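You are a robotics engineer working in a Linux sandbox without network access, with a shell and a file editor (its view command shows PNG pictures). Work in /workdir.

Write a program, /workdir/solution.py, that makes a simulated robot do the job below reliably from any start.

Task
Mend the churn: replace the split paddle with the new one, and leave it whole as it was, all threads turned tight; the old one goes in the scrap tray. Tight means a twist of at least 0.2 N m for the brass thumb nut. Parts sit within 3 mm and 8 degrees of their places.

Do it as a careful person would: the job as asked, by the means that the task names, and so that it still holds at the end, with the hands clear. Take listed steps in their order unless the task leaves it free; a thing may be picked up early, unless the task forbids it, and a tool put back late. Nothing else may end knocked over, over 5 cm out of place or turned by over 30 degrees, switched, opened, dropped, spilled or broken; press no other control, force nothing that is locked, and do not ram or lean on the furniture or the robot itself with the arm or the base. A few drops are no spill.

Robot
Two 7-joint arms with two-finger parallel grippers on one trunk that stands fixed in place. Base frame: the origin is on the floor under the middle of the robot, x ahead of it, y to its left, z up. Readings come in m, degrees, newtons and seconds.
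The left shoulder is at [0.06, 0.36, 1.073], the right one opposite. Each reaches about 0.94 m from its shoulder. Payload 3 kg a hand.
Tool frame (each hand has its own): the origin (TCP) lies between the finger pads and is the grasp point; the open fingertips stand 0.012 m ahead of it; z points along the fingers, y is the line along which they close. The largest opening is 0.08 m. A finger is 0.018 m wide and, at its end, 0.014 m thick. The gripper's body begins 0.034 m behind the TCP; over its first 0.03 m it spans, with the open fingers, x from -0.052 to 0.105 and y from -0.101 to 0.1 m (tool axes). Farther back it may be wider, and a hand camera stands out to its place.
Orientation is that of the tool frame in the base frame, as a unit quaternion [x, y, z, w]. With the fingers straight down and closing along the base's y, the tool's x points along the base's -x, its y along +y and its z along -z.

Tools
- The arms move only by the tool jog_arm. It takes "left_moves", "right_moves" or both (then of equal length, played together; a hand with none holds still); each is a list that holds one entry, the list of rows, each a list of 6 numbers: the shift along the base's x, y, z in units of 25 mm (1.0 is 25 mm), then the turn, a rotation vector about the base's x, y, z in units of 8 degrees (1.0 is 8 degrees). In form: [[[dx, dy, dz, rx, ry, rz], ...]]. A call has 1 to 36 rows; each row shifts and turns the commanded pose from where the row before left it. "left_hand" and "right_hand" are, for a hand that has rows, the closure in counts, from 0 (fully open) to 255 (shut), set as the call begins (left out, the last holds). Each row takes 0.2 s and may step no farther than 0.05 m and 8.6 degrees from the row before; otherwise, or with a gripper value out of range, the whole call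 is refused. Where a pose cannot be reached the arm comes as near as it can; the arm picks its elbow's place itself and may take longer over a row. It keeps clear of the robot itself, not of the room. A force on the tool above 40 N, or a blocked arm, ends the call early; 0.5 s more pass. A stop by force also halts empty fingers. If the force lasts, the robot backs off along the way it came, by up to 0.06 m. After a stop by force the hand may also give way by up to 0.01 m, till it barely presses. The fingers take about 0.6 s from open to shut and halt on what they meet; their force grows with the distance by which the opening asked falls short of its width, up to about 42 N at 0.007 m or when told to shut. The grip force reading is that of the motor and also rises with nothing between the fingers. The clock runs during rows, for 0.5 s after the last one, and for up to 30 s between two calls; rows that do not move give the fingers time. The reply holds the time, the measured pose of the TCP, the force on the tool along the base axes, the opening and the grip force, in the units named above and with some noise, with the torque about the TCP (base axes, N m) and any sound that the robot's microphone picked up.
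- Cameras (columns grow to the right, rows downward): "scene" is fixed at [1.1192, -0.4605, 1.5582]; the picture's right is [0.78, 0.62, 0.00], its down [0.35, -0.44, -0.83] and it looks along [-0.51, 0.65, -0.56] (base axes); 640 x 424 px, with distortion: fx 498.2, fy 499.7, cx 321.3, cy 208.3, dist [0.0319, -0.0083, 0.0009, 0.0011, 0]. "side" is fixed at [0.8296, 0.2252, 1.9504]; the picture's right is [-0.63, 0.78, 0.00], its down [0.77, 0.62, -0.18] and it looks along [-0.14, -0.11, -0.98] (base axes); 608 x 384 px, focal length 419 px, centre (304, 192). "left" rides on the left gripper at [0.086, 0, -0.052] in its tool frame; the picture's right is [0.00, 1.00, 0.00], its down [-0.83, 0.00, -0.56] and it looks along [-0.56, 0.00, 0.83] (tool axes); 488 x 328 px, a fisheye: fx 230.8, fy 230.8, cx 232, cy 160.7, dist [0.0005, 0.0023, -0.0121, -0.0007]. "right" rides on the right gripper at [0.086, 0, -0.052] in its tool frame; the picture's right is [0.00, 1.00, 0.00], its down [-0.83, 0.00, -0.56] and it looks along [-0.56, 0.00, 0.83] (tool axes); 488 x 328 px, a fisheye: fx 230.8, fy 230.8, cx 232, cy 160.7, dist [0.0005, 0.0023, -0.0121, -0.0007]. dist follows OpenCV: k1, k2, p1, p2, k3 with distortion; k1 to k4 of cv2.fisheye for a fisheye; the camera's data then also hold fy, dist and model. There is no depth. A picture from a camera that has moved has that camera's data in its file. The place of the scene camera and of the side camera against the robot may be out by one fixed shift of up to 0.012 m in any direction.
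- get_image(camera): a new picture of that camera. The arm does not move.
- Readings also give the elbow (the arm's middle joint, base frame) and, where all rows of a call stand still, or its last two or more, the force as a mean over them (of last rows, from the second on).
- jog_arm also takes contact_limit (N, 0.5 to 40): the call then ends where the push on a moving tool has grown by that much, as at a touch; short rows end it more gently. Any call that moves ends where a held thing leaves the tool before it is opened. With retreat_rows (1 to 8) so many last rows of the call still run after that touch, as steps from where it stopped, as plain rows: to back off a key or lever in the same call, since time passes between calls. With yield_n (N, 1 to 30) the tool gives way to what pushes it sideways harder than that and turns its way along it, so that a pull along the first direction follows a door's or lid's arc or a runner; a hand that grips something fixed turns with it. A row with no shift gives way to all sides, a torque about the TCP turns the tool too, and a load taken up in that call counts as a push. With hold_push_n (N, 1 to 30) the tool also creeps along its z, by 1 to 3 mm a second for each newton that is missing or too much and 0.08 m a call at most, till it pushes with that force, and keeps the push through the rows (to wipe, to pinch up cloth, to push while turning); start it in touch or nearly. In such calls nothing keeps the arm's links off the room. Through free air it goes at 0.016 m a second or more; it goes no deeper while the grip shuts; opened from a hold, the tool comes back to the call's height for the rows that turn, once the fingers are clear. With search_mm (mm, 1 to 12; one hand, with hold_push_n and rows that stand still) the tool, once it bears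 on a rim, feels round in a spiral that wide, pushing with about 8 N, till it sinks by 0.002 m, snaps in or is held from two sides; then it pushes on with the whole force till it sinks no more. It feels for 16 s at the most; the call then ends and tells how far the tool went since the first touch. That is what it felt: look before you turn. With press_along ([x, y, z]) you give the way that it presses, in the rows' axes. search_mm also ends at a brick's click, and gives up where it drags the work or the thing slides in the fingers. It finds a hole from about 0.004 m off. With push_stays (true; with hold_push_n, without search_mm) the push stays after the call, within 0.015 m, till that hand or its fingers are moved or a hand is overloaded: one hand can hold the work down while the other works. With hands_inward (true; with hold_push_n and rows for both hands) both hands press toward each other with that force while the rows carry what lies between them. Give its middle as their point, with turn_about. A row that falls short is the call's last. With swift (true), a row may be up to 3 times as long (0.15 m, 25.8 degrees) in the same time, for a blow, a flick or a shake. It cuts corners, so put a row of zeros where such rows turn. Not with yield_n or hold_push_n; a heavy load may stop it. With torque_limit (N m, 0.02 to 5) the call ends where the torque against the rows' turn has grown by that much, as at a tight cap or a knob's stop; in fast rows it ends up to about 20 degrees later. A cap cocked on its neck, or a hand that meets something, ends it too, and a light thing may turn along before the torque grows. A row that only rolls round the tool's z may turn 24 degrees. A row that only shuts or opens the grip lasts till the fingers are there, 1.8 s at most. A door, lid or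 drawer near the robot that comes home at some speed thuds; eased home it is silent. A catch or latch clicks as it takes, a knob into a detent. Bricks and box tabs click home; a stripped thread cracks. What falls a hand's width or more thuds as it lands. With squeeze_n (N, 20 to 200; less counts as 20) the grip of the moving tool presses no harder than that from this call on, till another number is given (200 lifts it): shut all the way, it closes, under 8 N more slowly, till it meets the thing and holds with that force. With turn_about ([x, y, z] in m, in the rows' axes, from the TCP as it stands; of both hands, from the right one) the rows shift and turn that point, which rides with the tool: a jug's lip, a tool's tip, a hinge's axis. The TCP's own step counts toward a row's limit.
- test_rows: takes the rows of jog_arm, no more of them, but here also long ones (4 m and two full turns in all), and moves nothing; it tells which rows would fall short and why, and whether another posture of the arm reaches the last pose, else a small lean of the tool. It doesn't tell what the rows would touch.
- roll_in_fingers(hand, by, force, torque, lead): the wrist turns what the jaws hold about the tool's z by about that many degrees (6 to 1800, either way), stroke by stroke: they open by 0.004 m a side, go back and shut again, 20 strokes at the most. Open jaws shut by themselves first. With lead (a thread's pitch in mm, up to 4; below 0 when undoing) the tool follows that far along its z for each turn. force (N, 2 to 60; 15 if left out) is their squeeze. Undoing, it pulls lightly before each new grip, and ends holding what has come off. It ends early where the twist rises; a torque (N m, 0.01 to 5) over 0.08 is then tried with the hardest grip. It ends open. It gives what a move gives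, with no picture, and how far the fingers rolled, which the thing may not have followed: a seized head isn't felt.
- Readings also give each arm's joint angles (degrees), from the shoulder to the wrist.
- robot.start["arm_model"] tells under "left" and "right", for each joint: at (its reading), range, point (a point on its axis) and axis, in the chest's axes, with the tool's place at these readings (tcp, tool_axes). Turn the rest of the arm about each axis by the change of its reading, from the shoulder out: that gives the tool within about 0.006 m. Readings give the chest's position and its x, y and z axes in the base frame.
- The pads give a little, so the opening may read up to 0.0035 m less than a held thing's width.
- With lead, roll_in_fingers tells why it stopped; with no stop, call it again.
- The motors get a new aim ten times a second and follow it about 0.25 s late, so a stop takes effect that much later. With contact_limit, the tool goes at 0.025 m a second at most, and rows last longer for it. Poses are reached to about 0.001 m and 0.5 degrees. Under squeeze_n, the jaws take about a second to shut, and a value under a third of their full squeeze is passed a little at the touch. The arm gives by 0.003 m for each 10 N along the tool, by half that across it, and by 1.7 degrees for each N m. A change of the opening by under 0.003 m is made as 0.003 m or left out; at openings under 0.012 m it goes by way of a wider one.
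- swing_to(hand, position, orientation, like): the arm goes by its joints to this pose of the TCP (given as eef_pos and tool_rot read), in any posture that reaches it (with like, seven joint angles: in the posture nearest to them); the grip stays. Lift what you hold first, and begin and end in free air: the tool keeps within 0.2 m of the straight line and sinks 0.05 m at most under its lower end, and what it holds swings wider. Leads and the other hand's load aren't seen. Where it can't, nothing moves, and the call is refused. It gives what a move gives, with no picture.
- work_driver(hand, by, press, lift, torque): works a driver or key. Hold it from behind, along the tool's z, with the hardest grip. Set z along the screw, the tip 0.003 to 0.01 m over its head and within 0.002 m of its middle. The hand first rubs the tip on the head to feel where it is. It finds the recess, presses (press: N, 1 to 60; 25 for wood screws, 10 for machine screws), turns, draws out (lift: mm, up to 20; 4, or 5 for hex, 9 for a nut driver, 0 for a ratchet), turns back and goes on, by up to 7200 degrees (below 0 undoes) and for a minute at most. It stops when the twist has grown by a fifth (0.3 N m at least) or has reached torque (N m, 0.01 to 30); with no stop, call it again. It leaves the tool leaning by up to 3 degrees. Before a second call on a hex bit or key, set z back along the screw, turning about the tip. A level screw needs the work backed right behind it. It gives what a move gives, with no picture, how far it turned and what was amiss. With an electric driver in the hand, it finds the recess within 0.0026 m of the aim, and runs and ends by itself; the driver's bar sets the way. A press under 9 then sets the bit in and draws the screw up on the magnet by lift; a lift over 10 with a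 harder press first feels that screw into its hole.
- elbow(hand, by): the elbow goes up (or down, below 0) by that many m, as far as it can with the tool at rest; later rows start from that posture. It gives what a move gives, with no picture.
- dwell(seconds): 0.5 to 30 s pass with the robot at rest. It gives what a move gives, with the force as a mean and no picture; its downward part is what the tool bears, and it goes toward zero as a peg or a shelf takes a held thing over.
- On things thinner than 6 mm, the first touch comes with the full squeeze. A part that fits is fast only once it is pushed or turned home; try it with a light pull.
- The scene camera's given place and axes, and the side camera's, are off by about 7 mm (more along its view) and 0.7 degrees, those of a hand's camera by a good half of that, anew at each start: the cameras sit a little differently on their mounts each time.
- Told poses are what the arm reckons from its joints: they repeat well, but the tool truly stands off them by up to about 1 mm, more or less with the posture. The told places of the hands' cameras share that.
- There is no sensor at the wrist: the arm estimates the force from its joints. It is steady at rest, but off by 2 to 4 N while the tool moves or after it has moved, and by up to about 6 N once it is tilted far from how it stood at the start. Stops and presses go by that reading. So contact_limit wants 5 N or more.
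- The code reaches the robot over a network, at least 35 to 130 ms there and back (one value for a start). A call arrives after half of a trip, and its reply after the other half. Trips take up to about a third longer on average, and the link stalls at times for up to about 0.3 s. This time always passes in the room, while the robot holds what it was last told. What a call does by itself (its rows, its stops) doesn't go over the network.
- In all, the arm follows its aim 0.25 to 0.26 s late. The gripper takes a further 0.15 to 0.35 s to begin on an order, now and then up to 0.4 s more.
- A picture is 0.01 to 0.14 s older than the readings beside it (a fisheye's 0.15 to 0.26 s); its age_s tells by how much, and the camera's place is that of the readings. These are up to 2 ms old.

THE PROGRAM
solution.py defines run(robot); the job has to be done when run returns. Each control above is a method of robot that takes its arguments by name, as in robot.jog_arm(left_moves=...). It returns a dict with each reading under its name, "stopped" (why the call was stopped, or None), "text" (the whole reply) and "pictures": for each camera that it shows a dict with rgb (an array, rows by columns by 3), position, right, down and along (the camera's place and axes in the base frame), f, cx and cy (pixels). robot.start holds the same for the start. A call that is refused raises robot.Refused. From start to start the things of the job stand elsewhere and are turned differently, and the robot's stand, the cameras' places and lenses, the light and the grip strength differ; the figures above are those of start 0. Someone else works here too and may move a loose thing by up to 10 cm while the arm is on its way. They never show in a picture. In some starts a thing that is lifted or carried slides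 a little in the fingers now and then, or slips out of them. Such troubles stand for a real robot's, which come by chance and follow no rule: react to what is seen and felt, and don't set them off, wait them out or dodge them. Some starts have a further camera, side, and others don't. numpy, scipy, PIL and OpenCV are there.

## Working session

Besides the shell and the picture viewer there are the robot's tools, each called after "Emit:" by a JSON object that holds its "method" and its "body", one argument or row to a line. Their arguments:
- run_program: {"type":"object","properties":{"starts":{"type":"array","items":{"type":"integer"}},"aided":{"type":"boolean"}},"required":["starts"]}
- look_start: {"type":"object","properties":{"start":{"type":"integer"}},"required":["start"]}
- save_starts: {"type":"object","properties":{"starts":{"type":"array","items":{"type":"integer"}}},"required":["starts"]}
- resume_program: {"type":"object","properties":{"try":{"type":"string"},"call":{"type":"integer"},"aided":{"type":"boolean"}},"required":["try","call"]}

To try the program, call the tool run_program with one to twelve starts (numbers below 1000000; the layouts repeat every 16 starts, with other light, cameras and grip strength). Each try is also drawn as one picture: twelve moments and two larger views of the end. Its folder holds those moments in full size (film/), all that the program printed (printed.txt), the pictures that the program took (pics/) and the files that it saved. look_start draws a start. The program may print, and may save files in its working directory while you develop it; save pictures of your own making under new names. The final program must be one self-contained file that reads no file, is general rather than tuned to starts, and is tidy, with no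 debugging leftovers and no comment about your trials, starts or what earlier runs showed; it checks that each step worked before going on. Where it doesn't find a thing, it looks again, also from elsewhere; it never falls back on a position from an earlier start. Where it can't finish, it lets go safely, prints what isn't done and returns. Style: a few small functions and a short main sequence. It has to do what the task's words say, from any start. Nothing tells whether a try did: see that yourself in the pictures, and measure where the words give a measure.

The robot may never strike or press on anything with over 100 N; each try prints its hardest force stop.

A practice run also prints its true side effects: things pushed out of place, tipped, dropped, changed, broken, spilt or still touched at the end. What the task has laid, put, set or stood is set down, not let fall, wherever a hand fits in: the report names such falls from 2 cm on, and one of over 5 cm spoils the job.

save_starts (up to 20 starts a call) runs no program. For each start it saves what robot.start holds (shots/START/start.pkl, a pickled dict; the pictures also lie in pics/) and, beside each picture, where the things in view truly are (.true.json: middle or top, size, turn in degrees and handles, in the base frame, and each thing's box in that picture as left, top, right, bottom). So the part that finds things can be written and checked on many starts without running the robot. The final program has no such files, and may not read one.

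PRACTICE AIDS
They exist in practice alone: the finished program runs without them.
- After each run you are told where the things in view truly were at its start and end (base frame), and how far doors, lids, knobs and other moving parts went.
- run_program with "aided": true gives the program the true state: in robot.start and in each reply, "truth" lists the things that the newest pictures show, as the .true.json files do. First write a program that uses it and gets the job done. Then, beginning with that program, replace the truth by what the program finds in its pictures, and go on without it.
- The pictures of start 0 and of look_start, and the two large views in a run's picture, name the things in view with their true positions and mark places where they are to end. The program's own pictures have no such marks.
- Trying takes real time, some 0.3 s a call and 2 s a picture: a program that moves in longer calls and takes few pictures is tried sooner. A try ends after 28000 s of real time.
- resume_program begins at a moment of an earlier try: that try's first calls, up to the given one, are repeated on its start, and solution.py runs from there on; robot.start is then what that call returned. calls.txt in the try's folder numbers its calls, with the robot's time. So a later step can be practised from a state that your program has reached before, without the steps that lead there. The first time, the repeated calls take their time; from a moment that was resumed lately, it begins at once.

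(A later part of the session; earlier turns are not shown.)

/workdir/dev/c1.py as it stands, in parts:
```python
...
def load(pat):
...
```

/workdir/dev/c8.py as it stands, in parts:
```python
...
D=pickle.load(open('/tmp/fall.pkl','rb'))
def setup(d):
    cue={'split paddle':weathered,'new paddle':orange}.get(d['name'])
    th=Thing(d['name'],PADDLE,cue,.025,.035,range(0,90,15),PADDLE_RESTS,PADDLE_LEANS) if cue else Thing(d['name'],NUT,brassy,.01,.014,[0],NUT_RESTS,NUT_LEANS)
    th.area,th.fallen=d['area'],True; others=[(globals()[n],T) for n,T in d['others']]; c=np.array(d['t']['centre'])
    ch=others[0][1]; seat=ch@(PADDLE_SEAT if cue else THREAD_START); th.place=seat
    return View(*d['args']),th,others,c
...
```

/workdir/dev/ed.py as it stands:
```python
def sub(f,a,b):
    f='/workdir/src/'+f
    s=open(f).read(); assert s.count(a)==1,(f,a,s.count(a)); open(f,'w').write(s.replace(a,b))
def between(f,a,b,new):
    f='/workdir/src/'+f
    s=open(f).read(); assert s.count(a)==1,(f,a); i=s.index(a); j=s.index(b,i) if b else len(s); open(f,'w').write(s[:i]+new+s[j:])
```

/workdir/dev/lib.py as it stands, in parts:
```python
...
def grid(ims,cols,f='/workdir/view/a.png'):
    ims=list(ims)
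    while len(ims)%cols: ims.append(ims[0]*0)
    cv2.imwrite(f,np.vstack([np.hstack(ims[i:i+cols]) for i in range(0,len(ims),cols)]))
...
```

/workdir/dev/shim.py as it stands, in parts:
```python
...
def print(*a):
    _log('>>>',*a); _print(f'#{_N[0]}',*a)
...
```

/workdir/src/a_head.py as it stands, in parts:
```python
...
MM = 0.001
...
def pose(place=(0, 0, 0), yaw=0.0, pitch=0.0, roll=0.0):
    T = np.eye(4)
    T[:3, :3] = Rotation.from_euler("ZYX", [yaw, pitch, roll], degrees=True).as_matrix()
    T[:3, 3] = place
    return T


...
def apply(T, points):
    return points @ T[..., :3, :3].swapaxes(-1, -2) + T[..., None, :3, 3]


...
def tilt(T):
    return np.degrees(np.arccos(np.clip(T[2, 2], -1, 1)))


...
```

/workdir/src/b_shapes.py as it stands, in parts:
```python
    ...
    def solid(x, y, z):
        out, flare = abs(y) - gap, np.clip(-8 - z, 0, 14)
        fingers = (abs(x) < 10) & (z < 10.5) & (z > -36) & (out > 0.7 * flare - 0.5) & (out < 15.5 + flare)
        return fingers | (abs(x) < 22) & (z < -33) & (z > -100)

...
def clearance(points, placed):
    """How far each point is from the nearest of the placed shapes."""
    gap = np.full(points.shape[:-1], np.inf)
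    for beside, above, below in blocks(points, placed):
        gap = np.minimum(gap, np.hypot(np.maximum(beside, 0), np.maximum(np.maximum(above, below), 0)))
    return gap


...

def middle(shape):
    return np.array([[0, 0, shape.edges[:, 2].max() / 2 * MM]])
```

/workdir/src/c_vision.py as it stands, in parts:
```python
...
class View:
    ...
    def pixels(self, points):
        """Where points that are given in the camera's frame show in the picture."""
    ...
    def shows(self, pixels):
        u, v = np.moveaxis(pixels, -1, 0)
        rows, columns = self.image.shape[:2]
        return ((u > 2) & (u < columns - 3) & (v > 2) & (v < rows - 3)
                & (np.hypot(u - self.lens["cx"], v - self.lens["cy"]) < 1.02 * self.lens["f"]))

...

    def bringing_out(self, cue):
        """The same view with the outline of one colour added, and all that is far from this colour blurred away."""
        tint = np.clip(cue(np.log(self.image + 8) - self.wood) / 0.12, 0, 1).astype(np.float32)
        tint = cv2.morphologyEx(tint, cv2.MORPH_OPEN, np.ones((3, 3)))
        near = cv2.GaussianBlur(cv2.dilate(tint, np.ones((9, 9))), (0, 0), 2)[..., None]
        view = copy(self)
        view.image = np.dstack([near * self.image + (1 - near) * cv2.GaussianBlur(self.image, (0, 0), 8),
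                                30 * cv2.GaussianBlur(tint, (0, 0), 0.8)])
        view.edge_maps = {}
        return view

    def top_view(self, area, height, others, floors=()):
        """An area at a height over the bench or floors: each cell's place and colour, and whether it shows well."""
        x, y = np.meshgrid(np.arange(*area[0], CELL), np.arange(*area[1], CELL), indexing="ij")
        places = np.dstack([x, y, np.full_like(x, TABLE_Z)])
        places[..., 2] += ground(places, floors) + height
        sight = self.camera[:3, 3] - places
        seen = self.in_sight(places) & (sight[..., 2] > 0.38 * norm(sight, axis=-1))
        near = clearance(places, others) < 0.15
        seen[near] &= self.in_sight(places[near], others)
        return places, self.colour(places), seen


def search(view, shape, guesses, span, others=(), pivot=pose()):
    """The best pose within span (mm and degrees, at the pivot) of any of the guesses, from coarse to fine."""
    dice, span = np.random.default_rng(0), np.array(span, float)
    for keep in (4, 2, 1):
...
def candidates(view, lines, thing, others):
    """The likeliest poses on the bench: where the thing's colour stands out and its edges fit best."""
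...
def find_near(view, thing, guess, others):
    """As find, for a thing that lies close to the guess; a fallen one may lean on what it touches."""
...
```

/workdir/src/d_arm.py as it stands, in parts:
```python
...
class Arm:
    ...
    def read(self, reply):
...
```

```bash
cd /workdir; cat dev/c7.py dev/c8.py; cat dev/c6.py; cat dev/build.sh dev/xs.sh; cat dev/shim.py; cat dev/ed.py; cat dev/c1.py; ls /tmp/fall.pkl
```

```text
# dataset of fallen finds
exec(open('dev/c1.py').read())
D=[]; seen={}
for e in load('runs/021_*,runs/022_*,runs/024_*,runs/02[5-9]_*'):
    for f in e['finds']:
        name=f['thing']
        if f['f']!='find' or not f['fallen'] or name not in('split paddle','new paddle','thumb nut'): continue
        v=e['view']; others=[(n,T) for n,T in f['others']][:4]; t=e['tr'].get(name)
        if not t: break
        c=np.array(t['centre']); k=3 if 'paddle' in name else 1
        vis=v.in_sight(c+np.array([[0,0,.008],[.01,0,0],[-.01,0,0],[0,.01,0],[0,-.01,0]])*k,[(globals()[n],T) for n,T in others]).mean() if c[2]>.8 else 0
        key=(e['run'],name,tuple((c*200).round()) if c[2]>.8 else 0,vis>.7); seen[key]=seen.get(key,0)+1
        if seen[key]<=(4 if vis>.7 else 2): D.append(dict(run=e['run'],n=e['n'],name=name,args=(e['pic'],e['tool'],e['w'],v.mount,v.wood),others=others,area=f['area'],t=t,vis=vis))
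        break
pickle.dump(D,open('/tmp/fall.pkl','wb')); import collections; print(collections.Counter((d['name'],d['vis']>.7) for d in D))
import sys,collections
from multiprocessing import Pool
exec(open('dev/lib.py').read())
cv2.setNumThreads(1)
D=pickle.load(open('/tmp/fall.pkl','rb'))
def setup(d):
    cue={'split paddle':weathered,'new paddle':orange}.get(d['name'])
    th=Thing(d['name'],PADDLE,cue,.025,.035,range(0,90,15),PADDLE_RESTS,PADDLE_LEANS) if cue else Thing(d['name'],NUT,brassy,.01,.014,[0],NUT_RESTS,NUT_LEANS)
    th.area,th.fallen=d['area'],True; others=[(globals()[n],T) for n,T in d['others']]; c=np.array(d['t']['centre'])
    ch=others[0][1]; seat=ch@(PADDLE_SEAT if cue else THREAD_START); th.place=seat
    return View(*d['args']),th,others,c
def one(i):
    d=D[i]; v,th,others,c=setup(d); t=d['t']; t0=time.process_time()
    T,s=find(v,th,others); r=''
    if T is None: k='miss' if d['vis']>.7 else 'none'
    else:
        m=apply(T,middle(th.shape))[0]; fold=(lambda a:min(a,180-a)) if th.shape is PADDLE else (lambda a:a)
        k='FALSE' if norm(m-c)>.02 else 'ok' if abs(fold(tilt(T))-fold(t['tilt']))<9 and norm(m-c)<.009 else 'off'; r=f'{(m*1e3).round()} tilt {tilt(T):.0f} s {s:.2f} err {norm(m-c)*1e3:.1f}'
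    return k,d['name'],f"{k} {i} {d['run']}#{d['n']} {d['name'][:5]} true {t['tilt']} d {norm(c-v.camera[:3,3]):.2f} vis {d['vis']:.1f} {r}",time.process_time()-t0,T,s
if __name__=='__main__' and sys.argv[1]!='show':
    idx=[i for i,d in enumerate(D) if d['name'][0] in sys.argv[1]]
    R=Pool(2).map(one,idx,1)
    print(sorted(collections.Counter((r[1],r[0]) for r in R).items()),'cpu %.1f'%np.mean([r[3] for r in R]))
    print('ok supports',np.percentile([r[5] for r in R if r[0]=='ok'],(0,10,50,90)))
    for r in R:
        if r[0] not in('ok','none'): print(r[2])
elif __name__=='__main__':
    ims=[]
    for i in map(int,sys.argv[2:]):
        r=one(i); v,th,others,c=setup(D[i]); u=v.pixels(apply(inv(v.camera),c[None]))[0]
        if r[0]=='FALSE': u=v.pixels(apply(inv(v.camera)@r[4],middle(th.shape)))[0]
        x,y=int(np.clip(u[0]-75,0,338)),int(np.clip(u[1]-60,0,208))
        ims.append(overlay(v,[(th.shape,r[4],others)],2,(x,y,x+150,y+120),f'{i} {r[0]} {r[5]:.2f}'))
    grid(ims,4)
import sys
exec(open('dev/c1.py').read())
ims=[]
for a in sys.argv[1:]:
    name,r,k=a.split('#'); name={'o':'split paddle','n':'new paddle','t':'thumb nut'}[name]
    es=[e for e in load('runs/'+r) if any(f['thing']==name and f['f']=='find' and f['fallen'] for f in e['finds'])]; e=es[int(k)]
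    v=e['view']; c=np.log(cv2.GaussianBlur(v.image,(0,0),.7)+8)-v.wood
    m=np.dstack([np.clip(f(c)/.15,0,1) for f in (weathered,brassy,orange)])*255
    ims.append(np.hstack([v.lens['rgb'][:,:,::-1],m.astype(np.uint8)])[:,:])
grid([cv2.resize(i,None,fx=.68,fy=.68,interpolation=cv2.INTER_AREA) for i in ims],2)
#!/bin/bash
cd /workdir; cat src/*.py > solution.py
[ "$1" = dev ] && cat dev/shim.py >> solution.py
python3 -m py_compile solution.py && wc -l solution.py
#!/bin/bash
cd /workdir; cat src/*.py > solution.py; sed "s/@V@/$2/" dev/$1.py >> solution.py; cat dev/shim.py >> solution.py; python3 -m py_compile solution.py


# ================= development shim
import pickle as _pk, time as _tm, traceback as _tb
np.set_printoptions(precision=4, suppress=True, linewidth=200)
_LOG=[]; _TR={}; _TXT=[]; _print=print; _N=[0,0.0]
def _log(*a): _TXT.append(' '.join(map(str,a)))
def print(*a):
    _log('>>>',*a); _print(f'#{_N[0]}',*a)
def _six(T): return np.r_[T[:3,3]/MM,Rotation.from_matrix(T[:3,:3]).as_euler('ZYX',degrees=True)].round(1).tolist()
def _flush():
    open('log.txt','w').write('\n'.join(_TXT)+'\n')
class _Spy:
    def __init__(s,r): s.r=r; s.start=r.start; s.Refused=r.Refused; s.n=0; s.last=r.start; s.t0=_tm.time()
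    def __getattr__(s,name):
        f=getattr(s.r,name)
        def call(**k):
            s.n+=1; _N[0]=s.n
            try: rep=f(**k)
            except s.r.Refused as e: _log('REFUSED',name,k,e); raise
            try: s.note(name,k,rep)
            except Exception: _log(_tb.format_exc())
            return rep
        return call
    def note(s,name,k,rep):
        side=k.get('camera') or k.get('hand') or ('left' if 'left_moves' in k else 'right')
        if side not in('left','right'): side='left'
        if side+'_eef_pos' not in rep: rep=dict(s.last,**rep)
        else: s.last=rep
        _N[1]=rep['time']
        T=pose(rep[side+'_eef_pos']); T[:3,:3]=Rotation.from_quat(rep[side+'_tool_rot']).as_matrix()
        kk={a:b for a,b in k.items() if not a.endswith('_moves')}
        rows=np.array(k.get(side+'_moves',[[]])[0]).reshape(-1,6)
        _log(f"#{s.n} t{rep['time']:.1f} {side[0].upper()} {name[:4]} n{len(rows)} d{(rows.sum(0)*[25,25,25,8,8,8]).round(1).tolist()} {kk} -> {_six(T@inv(DOWN))} F{rep[side+'_force']} T{rep[side+'_ft_torque']} w{rep[side+'_gripper_width']} g{rep[side+'_gripper_force']} q7 {rep[side+'_joint angles'][6]}".replace(', ',','), ('STOP '+rep['stopped'][:110]) if rep['stopped'] else '')
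        ex=[l for l in rep['text'].split('\n') if l.strip() and not l.startswith(('right_','chest','left_','time','left joints','right joints','stopped'))]
        if ex and name!='get_image': _log('      |',' | '.join(ex)[:700])
        if name=='get_image':
            _LOG.append(dict(n=s.n,side=k['camera'],pic=rep['pictures'][k['camera']],tool=T,w=rep[side+'_gripper_width'],truth=rep.get('truth')))
            _TR.clear(); _TR.update({t['name'].replace('brass ',''):t for t in rep.get('truth') or []})
            if _TR: _log('      truth',{n:(t.get('centre') or t.get('top'),t.get('yaw'),t.get('tilt')) for n,t in _TR.items() if any(w in n for w in('paddle','nut','scrap','churn'))})
def _wrap(name):
    f=globals()[name]
    def g(view,thing,*a):
        t=_tm.process_time(); r=f(view,thing,*a)
        if _D[0]==0 or name=='find':
            _log(f'      {name} {thing.name}:',None if r[0] is None else (_six(r[0]),'mid',(apply(r[0],middle(thing.shape))[0]/MM).round(1).tolist(),'tilt %.0f'%tilt(r[0])),'support %.2f cpu %.1f'%(r[1],_tm.process_time()-t))
            e=[e for e in _LOG if e['pic'] is view.lens]
            if e: e[0].setdefault('finds',[]).append(dict(f=name,thing=thing.name,r=r,mount=view.mount,guess=thing.place,fallen=thing.fallen,area=thing.area,others=[([n for n in('CHURN','TRAY','PADDLE','NUT') if globals()[n] is sh][0],T) for sh,T in a[-1]] if name!='find_in_hand' else a[0]))
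        return r
    def h(*a):
        _D[0]+=1
        try: return g(*a)
        finally: _D[0]-=1
    globals()[name]=h if name=='find' else g
_D=[0]
for _n in('find','find_near','find_in_hand'): _wrap(_n)
_plan=plan
def plan(job,thing,*a):
    t=_tm.process_time(); r=_plan(job,thing,*a)
    if r is None: _log('      plan NONE cpu %.1f'%(_tm.process_time()-t)); return r
    _log('      plan',r[0].side,'w',r[1].width,'open',r[2],'hand',_six(thing.place@r[1].pose@inv(DOWN)),'cpu %.1f'%(_tm.process_time()-t)); return r
def _step(f):
    def g(job):
        _log('=====',f.__name__); f(job)
        _log('   places',{t.name:_six(t.place) for t in(job.churn,job.tray,job.old,job.new,job.nut) if t.place is not None},'mount',_six(inv(MOUNT)@job.arms['left'].mount))
        _flush()
    g.__name__=f.__name__; return g
STEPS=tuple(_step(f) for f in STEPS)
_run=run
def run(robot):
    for side in('left','right'):
        T=pose(robot.start[side+'_eef_pos']); T[:3,:3]=Rotation.from_quat(robot.start[side+'_tool_rot']).as_matrix()
        if side in robot.start.get('pictures',{}): _LOG.insert(0,dict(n=0,side=side,pic=robot.start['pictures'][side],tool=T,w=robot.start[side+'_gripper_width'],truth=robot.start.get('truth')))
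    try: _run(_Spy(robot))
    except Exception: print(_tb.format_exc()[-600:])
    finally:
        _pk.dump(_LOG,open('log.pkl','wb')); _flush(); _print('robot time',_N[1])
def sub(f,a,b):
    f='/workdir/src/'+f
    s=open(f).read(); assert s.count(a)==1,(f,a,s.count(a)); open(f,'w').write(s.replace(a,b))
def between(f,a,b,new):
    f='/workdir/src/'+f
    s=open(f).read(); assert s.count(a)==1,(f,a); i=s.index(a); j=s.index(b,i) if b else len(s); open(f,'w').write(s[:i]+new+s[j:])
exec(open('dev/lib.py').read())
def load(pat):
    for r in sorted(sum((glob.glob(p) for p in pat.split(',')),[])):
        try: L=pickle.load(open(r+'/log.pkl','rb'))
        except Exception: continue
        wood={e['side']:wood_colour(View(e['pic'],e['tool'],e['w'],MOUNT,0)) for e in L if e['n']==0}
        for e in L:
            fs=[f for f in e.get('finds',[]) if isinstance(f,dict)]
            if fs and wood:
                e['run']=r[5:]; e['view']=View(e['pic'],e['tool'],e['w'],fs[0]['mount'],wood[e['side']]); e['tr']={t['name'].replace('brass ',''):t for t in e['truth'] or []}; e['finds']=fs
                yield e
def inner(v,shape,T,others=()):
    ed=v.visible(shape,T,others)
    return v.colour(apply(T,.75*ed[:,:3]*MM+.25*middle(shape))[None])[0] if len(ed)>24 else None
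/tmp/fall.pkl
```

```bash
cd /workdir; ls dev runs | head -150
```

```text
dev:
base.py
build.sh
c1.py
c2.py
c3.py
c4.py
c5.py
c6.py
c7.py
c8.py
e1.py
e2.py
e3.py
e4.py
e5.py
e6.py
ed.py
lay.py
lib.py
m1.py
m2.py
m3.py
m4.py
m5.py
m6.py
m7.py
mock.py
mont.py
n1.py
n2.py
n3.py
n4.py
n5.py
n6.py
p1.py
p2.py
p3.py
p4.py
p5.py
p6.py
sheet.py
shim.py
solution_v1.py
src_v1
t1.py
t10.py
t11.py
t12.py
t13.py
t14.py
t15.py
t16.py
t17.py
t18.py
t2.py
t3.py
t4.py
t5.py
t6.py
t7.py
t8.py
t9.py
v1.py
vis0.py
x1.py
x2.py
x3.py
xb.sh
xs.sh
zoom.py

runs:
002_start0
003_start0
004_start0
005_start0
006_start0
007_start0
008_start0
008_start9
009_start0
009_start17
009_start19
009_start24
009_start28
009_start9
013_start0
013_start1
013_start2
013_start24
013_start3
013_start4
013_start5
013_start9
014_start1
015_start0
015_start10
015_start11
015_start12
015_start13
015_start14
015_start15
015_start3
015_start4
015_start6
015_start7
015_start8
016_start16
016_start17
016_start18
016_start19
016_start20
016_start21
016_start22
016_start23
016_start24
016_start25
016_start26
016_start31
017_start14
017_start20
017_start24
017_start26
018_start14
018_start20
018_start24
018_start26
019_start14
019_start20
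019_start21
019_start24
019_start26
019_start27
019_start28
019_start29
019_start30
019_start32
019_start38
019_start41
020_start1
021_start0
021_start1
021_start10
021_start11
021_start2
021_start3
021_start4
021_start5
```

```bash
cd /workdir; cat dev/lib.py; cat > dev/c9.py <<'E'
import sys
sys.argv=[sys.argv[0],'none_']+sys.argv[1:]
src=open('dev/c8.py').read().split("if __name__")[0]; exec(src)
for i in map(int,sys.argv[2:]):
    d=D[i]; v,th,others,c=setup(d); t=d['t']
    print('==',i,d['name'],(c*1e3).round(),t['yaw'],t['tilt'])
    lines=v.bringing_out(th.cue)
    for T in candidates(v,lines,th,others):
        f=find_near(lines,th,T,others)
        m=apply(T,middle(th.shape))[0]; m2=apply(f[0],middle(th.shape))[0]
        ins=apply(f[0],0.75*th.shape.edges[None,:,:3]*MM+.25*middle(th.shape))
        print('  cand',((m-c)*1e3).round(),'tilt %.0f'%tilt(T),'->',((m2-c)*1e3).round(),'tilt %.0f s %.2f'%(tilt(f[0]),f[1]),'pen %.2f'%np.mean(clearance(ins,others)==0))
    T=pose(c-(0,0,.022),t['yaw']); f=find_near(lines,th,T,others); print('  from truth',((apply(f[0],middle(th.shape))[0]-c)*1e3).round(),'%.2f'%f[1], 'raw %.2f'%find_near(v,th,T,others)[1])
E
python3 dev/c9.py 90 109 125
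```

```text
import glob,pickle,json,time
import numpy as np
np.set_printoptions(precision=4, suppress=True, linewidth=170)
exec(''.join(open(f).read() for f in sorted(glob.glob('/workdir/src/*.py'))))
def tool_of(rep,side):
    T=np.eye(4); T[:3,:3]=Rotation.from_quat(rep[side+'_tool_rot']).as_matrix(); T[:3,3]=rep[side+'_eef_pos']; return T
def view_of(rep,side,mount=None):
    return View(rep['pictures'][side],tool_of(rep,side),rep[side+'_gripper_width'],MOUNT if mount is None else mount,0)
def start_truth(i):
    d={}
    for f in glob.glob(f'/workdir/shots/{i}/pics/*.true.json'):
        for t in json.load(open(f))['things']: d[t['name']]=t
    return d
def overlay(v,items,sc=2,box=None,text=''):
    im=cv2.resize(v.lens['rgb'][:,:,::-1],None,fx=sc,fy=sc,interpolation=cv2.INTER_CUBIC)
    for it in items:
        shape,T=it[:2]
        if T is None: continue
        e=shape.edges if shape is v.hand else v.visible(shape,T,it[2] if len(it)>2 else ())
        for u in v.pixels(apply(inv(v.camera)@T,e[:,:3]*MM)): cv2.circle(im,tuple(((u+.5)*sc*16-8).astype(int).tolist()),12,(0,255,0),-1,shift=4)
    if box: im=im[int(box[1]*sc):int(box[3]*sc),int(box[0]*sc):int(box[2]*sc)].copy()
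    cv2.putText(im,text,(4,14),0,.5,(0,0,255),1)
    return im
def grid(ims,cols,f='/workdir/view/a.png'):
    ims=list(ims)
    while len(ims)%cols: ims.append(ims[0]*0)
    cv2.imwrite(f,np.vstack([np.hstack(ims[i:i+cols]) for i in range(0,len(ims),cols)]))
def six(T): return np.r_[T[:3,3]/MM,Rotation.from_matrix(T[:3,:3]).as_rotvec(degrees=True)].round(2)
== 90 split paddle [805. 227. 886.] -81.0 0
  cand [ 23. -29.  12.] tilt 45 -> [ 24. -31.  13.] tilt 45 s 0.57 pen 0.00
  cand [39. 11. 12.] tilt 45 -> [40. 14. 12.] tilt 45 s 0.57 pen 0.00
  cand [31. -5. 12.] tilt 45 -> [40.  3.  9.] tilt 46 s 0.54 pen 0.00
  cand [-41.   3.   9.] tilt 90 -> [-42.   1.  13.] tilt 94 s 0.52 pen 0.03
  cand [-1. 43. 22.] tilt 68 -> [-8. 45. 26.] tilt 64 s 0.59 pen 0.00
  cand [31. 19. 19.] tilt 45 -> [28. 17. 24.] tilt 46 s 0.54 pen 0.00
  cand [ 15. -45.  12.] tilt 45 -> [ 24. -31.  13.] tilt 45 s 0.58 pen 0.00
  cand [ 23. -21.  19.] tilt 45 -> [27. -4. 19.] tilt 46 s 0.53 pen 0.00
  cand [23.  3. 19.] tilt 45 -> [31. -6. 14.] tilt 46 s 0.56 pen 0.00
  cand [-33.  19.   9.] tilt 90 -> [-41.   5.   8.] tilt 94 s 0.46 pen 0.07
  from truth [ 0.  0. -1.] 0.78 raw 0.75
== 109 split paddle [753. 385. 886.] -99.0 0
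  cand [35. 17. 13.] tilt 68 -> [30.  6. 13.] tilt 68 s 0.41 pen 0.00
  cand [3. 1. 7.] tilt 22 -> [5. 7. 7.] tilt 22 s 0.45 pen 0.00
  cand [27.  1. 13.] tilt 68 -> [29. 12. 16.] tilt 59 s 0.44 pen 0.00
  cand [27. 25. 22.] tilt 68 -> [30. 25. 18.] tilt 58 s 0.37 pen 0.00
  cand [35. 17. 13.] tilt 45 -> [31.  7. 15.] tilt 57 s 0.45 pen 0.00
  cand [ 27. -15.  13.] tilt 68 -> [22. -8. 13.] tilt 71 s 0.30 pen 0.00
  cand [11. 41. 13.] tilt 45 -> [16. 44.  9.] tilt 55 s 0.46 pen 0.00
  cand [ 27. -23.  13.] tilt 45 -> [ 32. -10.   9.] tilt 54 s 0.51 pen 0.00
  cand [ 3. -7.  7.] tilt 22 -> [-1. -7.  9.] tilt 14 s 0.45 pen 0.00
  cand [27. -7. 13.] tilt 45 -> [ 29. -12.  13.] tilt 58 s 0.46 pen 0.00
  from truth [ 1.  1. -2.] 0.84 raw 0.83
== 125 split paddle [743. 201. 886.] -96.0 0
  cand [ -3. -27.   9.] tilt 90 -> [ -6. -25.   3.] tilt 87 s 0.48 pen 0.00
  cand [5. 5. 7.] tilt 22 -> [5. 5. 6.] tilt 22 s 0.54 pen 0.00
  cand [ 13. -27.   9.] tilt 90 -> [  7. -28.   5.] tilt 91 s 0.38 pen 0.00
  cand [ 29. -19.  13.] tilt 68 -> [ 26. -17.  16.] tilt 62 s 0.32 pen 0.00
  cand [ -3. -27.   9.] tilt 90 -> [  2. -27.  14.] tilt 91 s 0.43 pen 0.00
  cand [ 13. -27.   9.] tilt 90 -> [ -3. -25.   4.] tilt 87 s 0.53 pen 0.00
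  cand [-19. -27.   9.] tilt 90 -> [ -3. -25.   3.] tilt 87 s 0.53 pen 0.03
  cand [-19. -27.   9.] tilt 90 -> [ -5. -26.  11.] tilt 92 s 0.37 pen 0.00
  cand [ 29. -19.  12.] tilt 45 -> [ 31. -15.  15.] tilt 60 s 0.58 pen 0.00
  cand [-83. 301.   6.] tilt 90 -> [-87. 301.   7.] tilt 90 s 0.43 pen 0.00
  from truth [ 1.  1. -1.] 0.77 raw 0.80
```

```bash
cd /workdir; cp -r src dev/src_v2; cat > /tmp/e.py <<'E'
exec(open('/workdir/dev/ed.py').read())
between('c_vision.py','    def bringing_out(self, cue):','    def top_view(','''    def bringing_out(self, cue):
        """The same view with the outline of one colour added, and all that is far from this colour blurred away."""
        view = copy(self)
        tint = np.clip(cue(np.log(self.image + 8) - self.wood) / 0.12, 0, 1).astype(np.float32)
        view.tint = cv2.GaussianBlur(cv2.morphologyEx(tint, cv2.MORPH_OPEN, np.ones((3, 3))), (0, 0), 0.8)
        near = cv2.GaussianBlur(cv2.dilate(view.tint, np.ones((7, 7))), (0, 0), 2)[..., None]
        view.image = np.dstack([near * self.image + (1 - near) * cv2.GaussianBlur(self.image, (0, 0), 8), 30 * view.tint])
        view.edge_maps = {}
        return view

    def silhouette(self, shape, T):
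        """Points within a shape, spread evenly over the patch that it fills in the picture."""
        points, size = filling(shape)
        at = apply(inv(self.camera) @ T, points)
        order = np.argsort(norm(at, axis=1))
        cells = np.rint(self.pixels(at[order]) * norm(at, axis=1).mean() / (size * self.lens["f"]))
        return points[order[np.unique(cells @ (1, 1j), return_index=True)[1]]]

    def tinted(self, points, poses):
        """How much of the colour that was brought out lies at each point, for one or many poses."""
        at = self.pixels(apply(inv(self.camera) @ poses, points))
        seen = self.shows(at)
        u, v = np.moveaxis(np.rint(at * seen[..., None]).astype(int), -1, 0)
        return self.tint[v, u] * seen

''')
sub('b_shapes.py','def middle(shape):','''def filling(shape):
    """Points all through a shape, and twice their spacing."""
    size = shape.edges[:, :3].max() / 10
    points = np.mgrid[-10:10:0.5, -10:10:0.5, 0.25:10:0.5].reshape(3, -1).T * size
    return points[shape.solid(*points.T)] * MM, size * MM


def middle(shape):''')
E
python3 /tmp/e.py; cat > dev/c10.py <<'E'
import sys
args=sys.argv[1:]
src=open('dev/c8.py').read().split("if __name__")[0]; exec(src)
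ims=[]
for i in map(int,args):
    v,th,others,c=setup(D[i]); u=v.pixels(apply(inv(v.camera),c[None]))[0]; x,y=int(np.clip(u[0]-60,0,368)),int(np.clip(u[1]-50,0,228))
    L=v.bringing_out(th.cue)
    a=v.lens['rgb'][y:y+100,x:x+120,::-1]; b=np.dstack([(L.tint[y:y+100,x:x+120]*255).astype(np.uint8)]*3)
    im=cv2.resize(np.hstack([a,b]),None,fx=1.3,fy=1.3); cv2.putText(im,f"{i} t{D[i]['t']['tilt']}",(2,12),0,.45,(0,0,255),1); ims.append(im)
grid(ims,4)
E
python3 - <<'E'
import pickle
D=pickle.load(open('/tmp/fall.pkl','rb'))
print([(i,d['name'][0],d['t']['tilt']) for i,d in enumerate(D) if d['name'][0] in 'sn' and d['vis']>.7])
E
```

```text
[(47, 's', 0), (48, 's', 0), (51, 's', 0), (52, 's', 90), (53, 's', 90), (55, 's', 90), (57, 's', 90), (66, 's', 0), (67, 's', 0), (68, 'n', 0), (69, 'n', 0), (70, 'n', 0), (71, 'n', 0), (72, 'n', 0), (73, 'n', 0), (74, 'n', 90), (76, 'n', 90), (77, 'n', 90), (79, 'n', 90), (80, 's', 0), (81, 's', 0), (82, 'n', 180), (83, 'n', 180), (84, 'n', 90), (85, 'n', 90), (86, 'n', 90), (87, 'n', 90), (88, 's', 0), (89, 's', 0), (90, 's', 0), (91, 's', 0), (94, 's', 90), (95, 's', 90), (96, 's', 90), (97, 's', 90), (100, 's', 90), (101, 's', 90), (102, 's', 90), (103, 's', 90), (105, 's', 27), (106, 's', 27), (107, 's', 27), (108, 's', 27), (109, 's', 0), (110, 's', 0), (111, 's', 0), (112, 's', 0), (113, 's', 0), (114, 's', 0), (115, 'n', 0), (116, 'n', 0), (119, 's', 0), (120, 's', 0), (121, 's', 0), (122, 's', 0), (125, 's', 0), (126, 's', 0), (127, 's', 0), (128, 's', 0)]
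```

```bash
cd /workdir; python3 dev/c10.py 47 52 53 55 57 74 76 77 79 84 85 86 87 90 94 95 96 97 100 101 102 103 105 106 107 108 109 111 115 119 125 127
```

```text
(no output)
```

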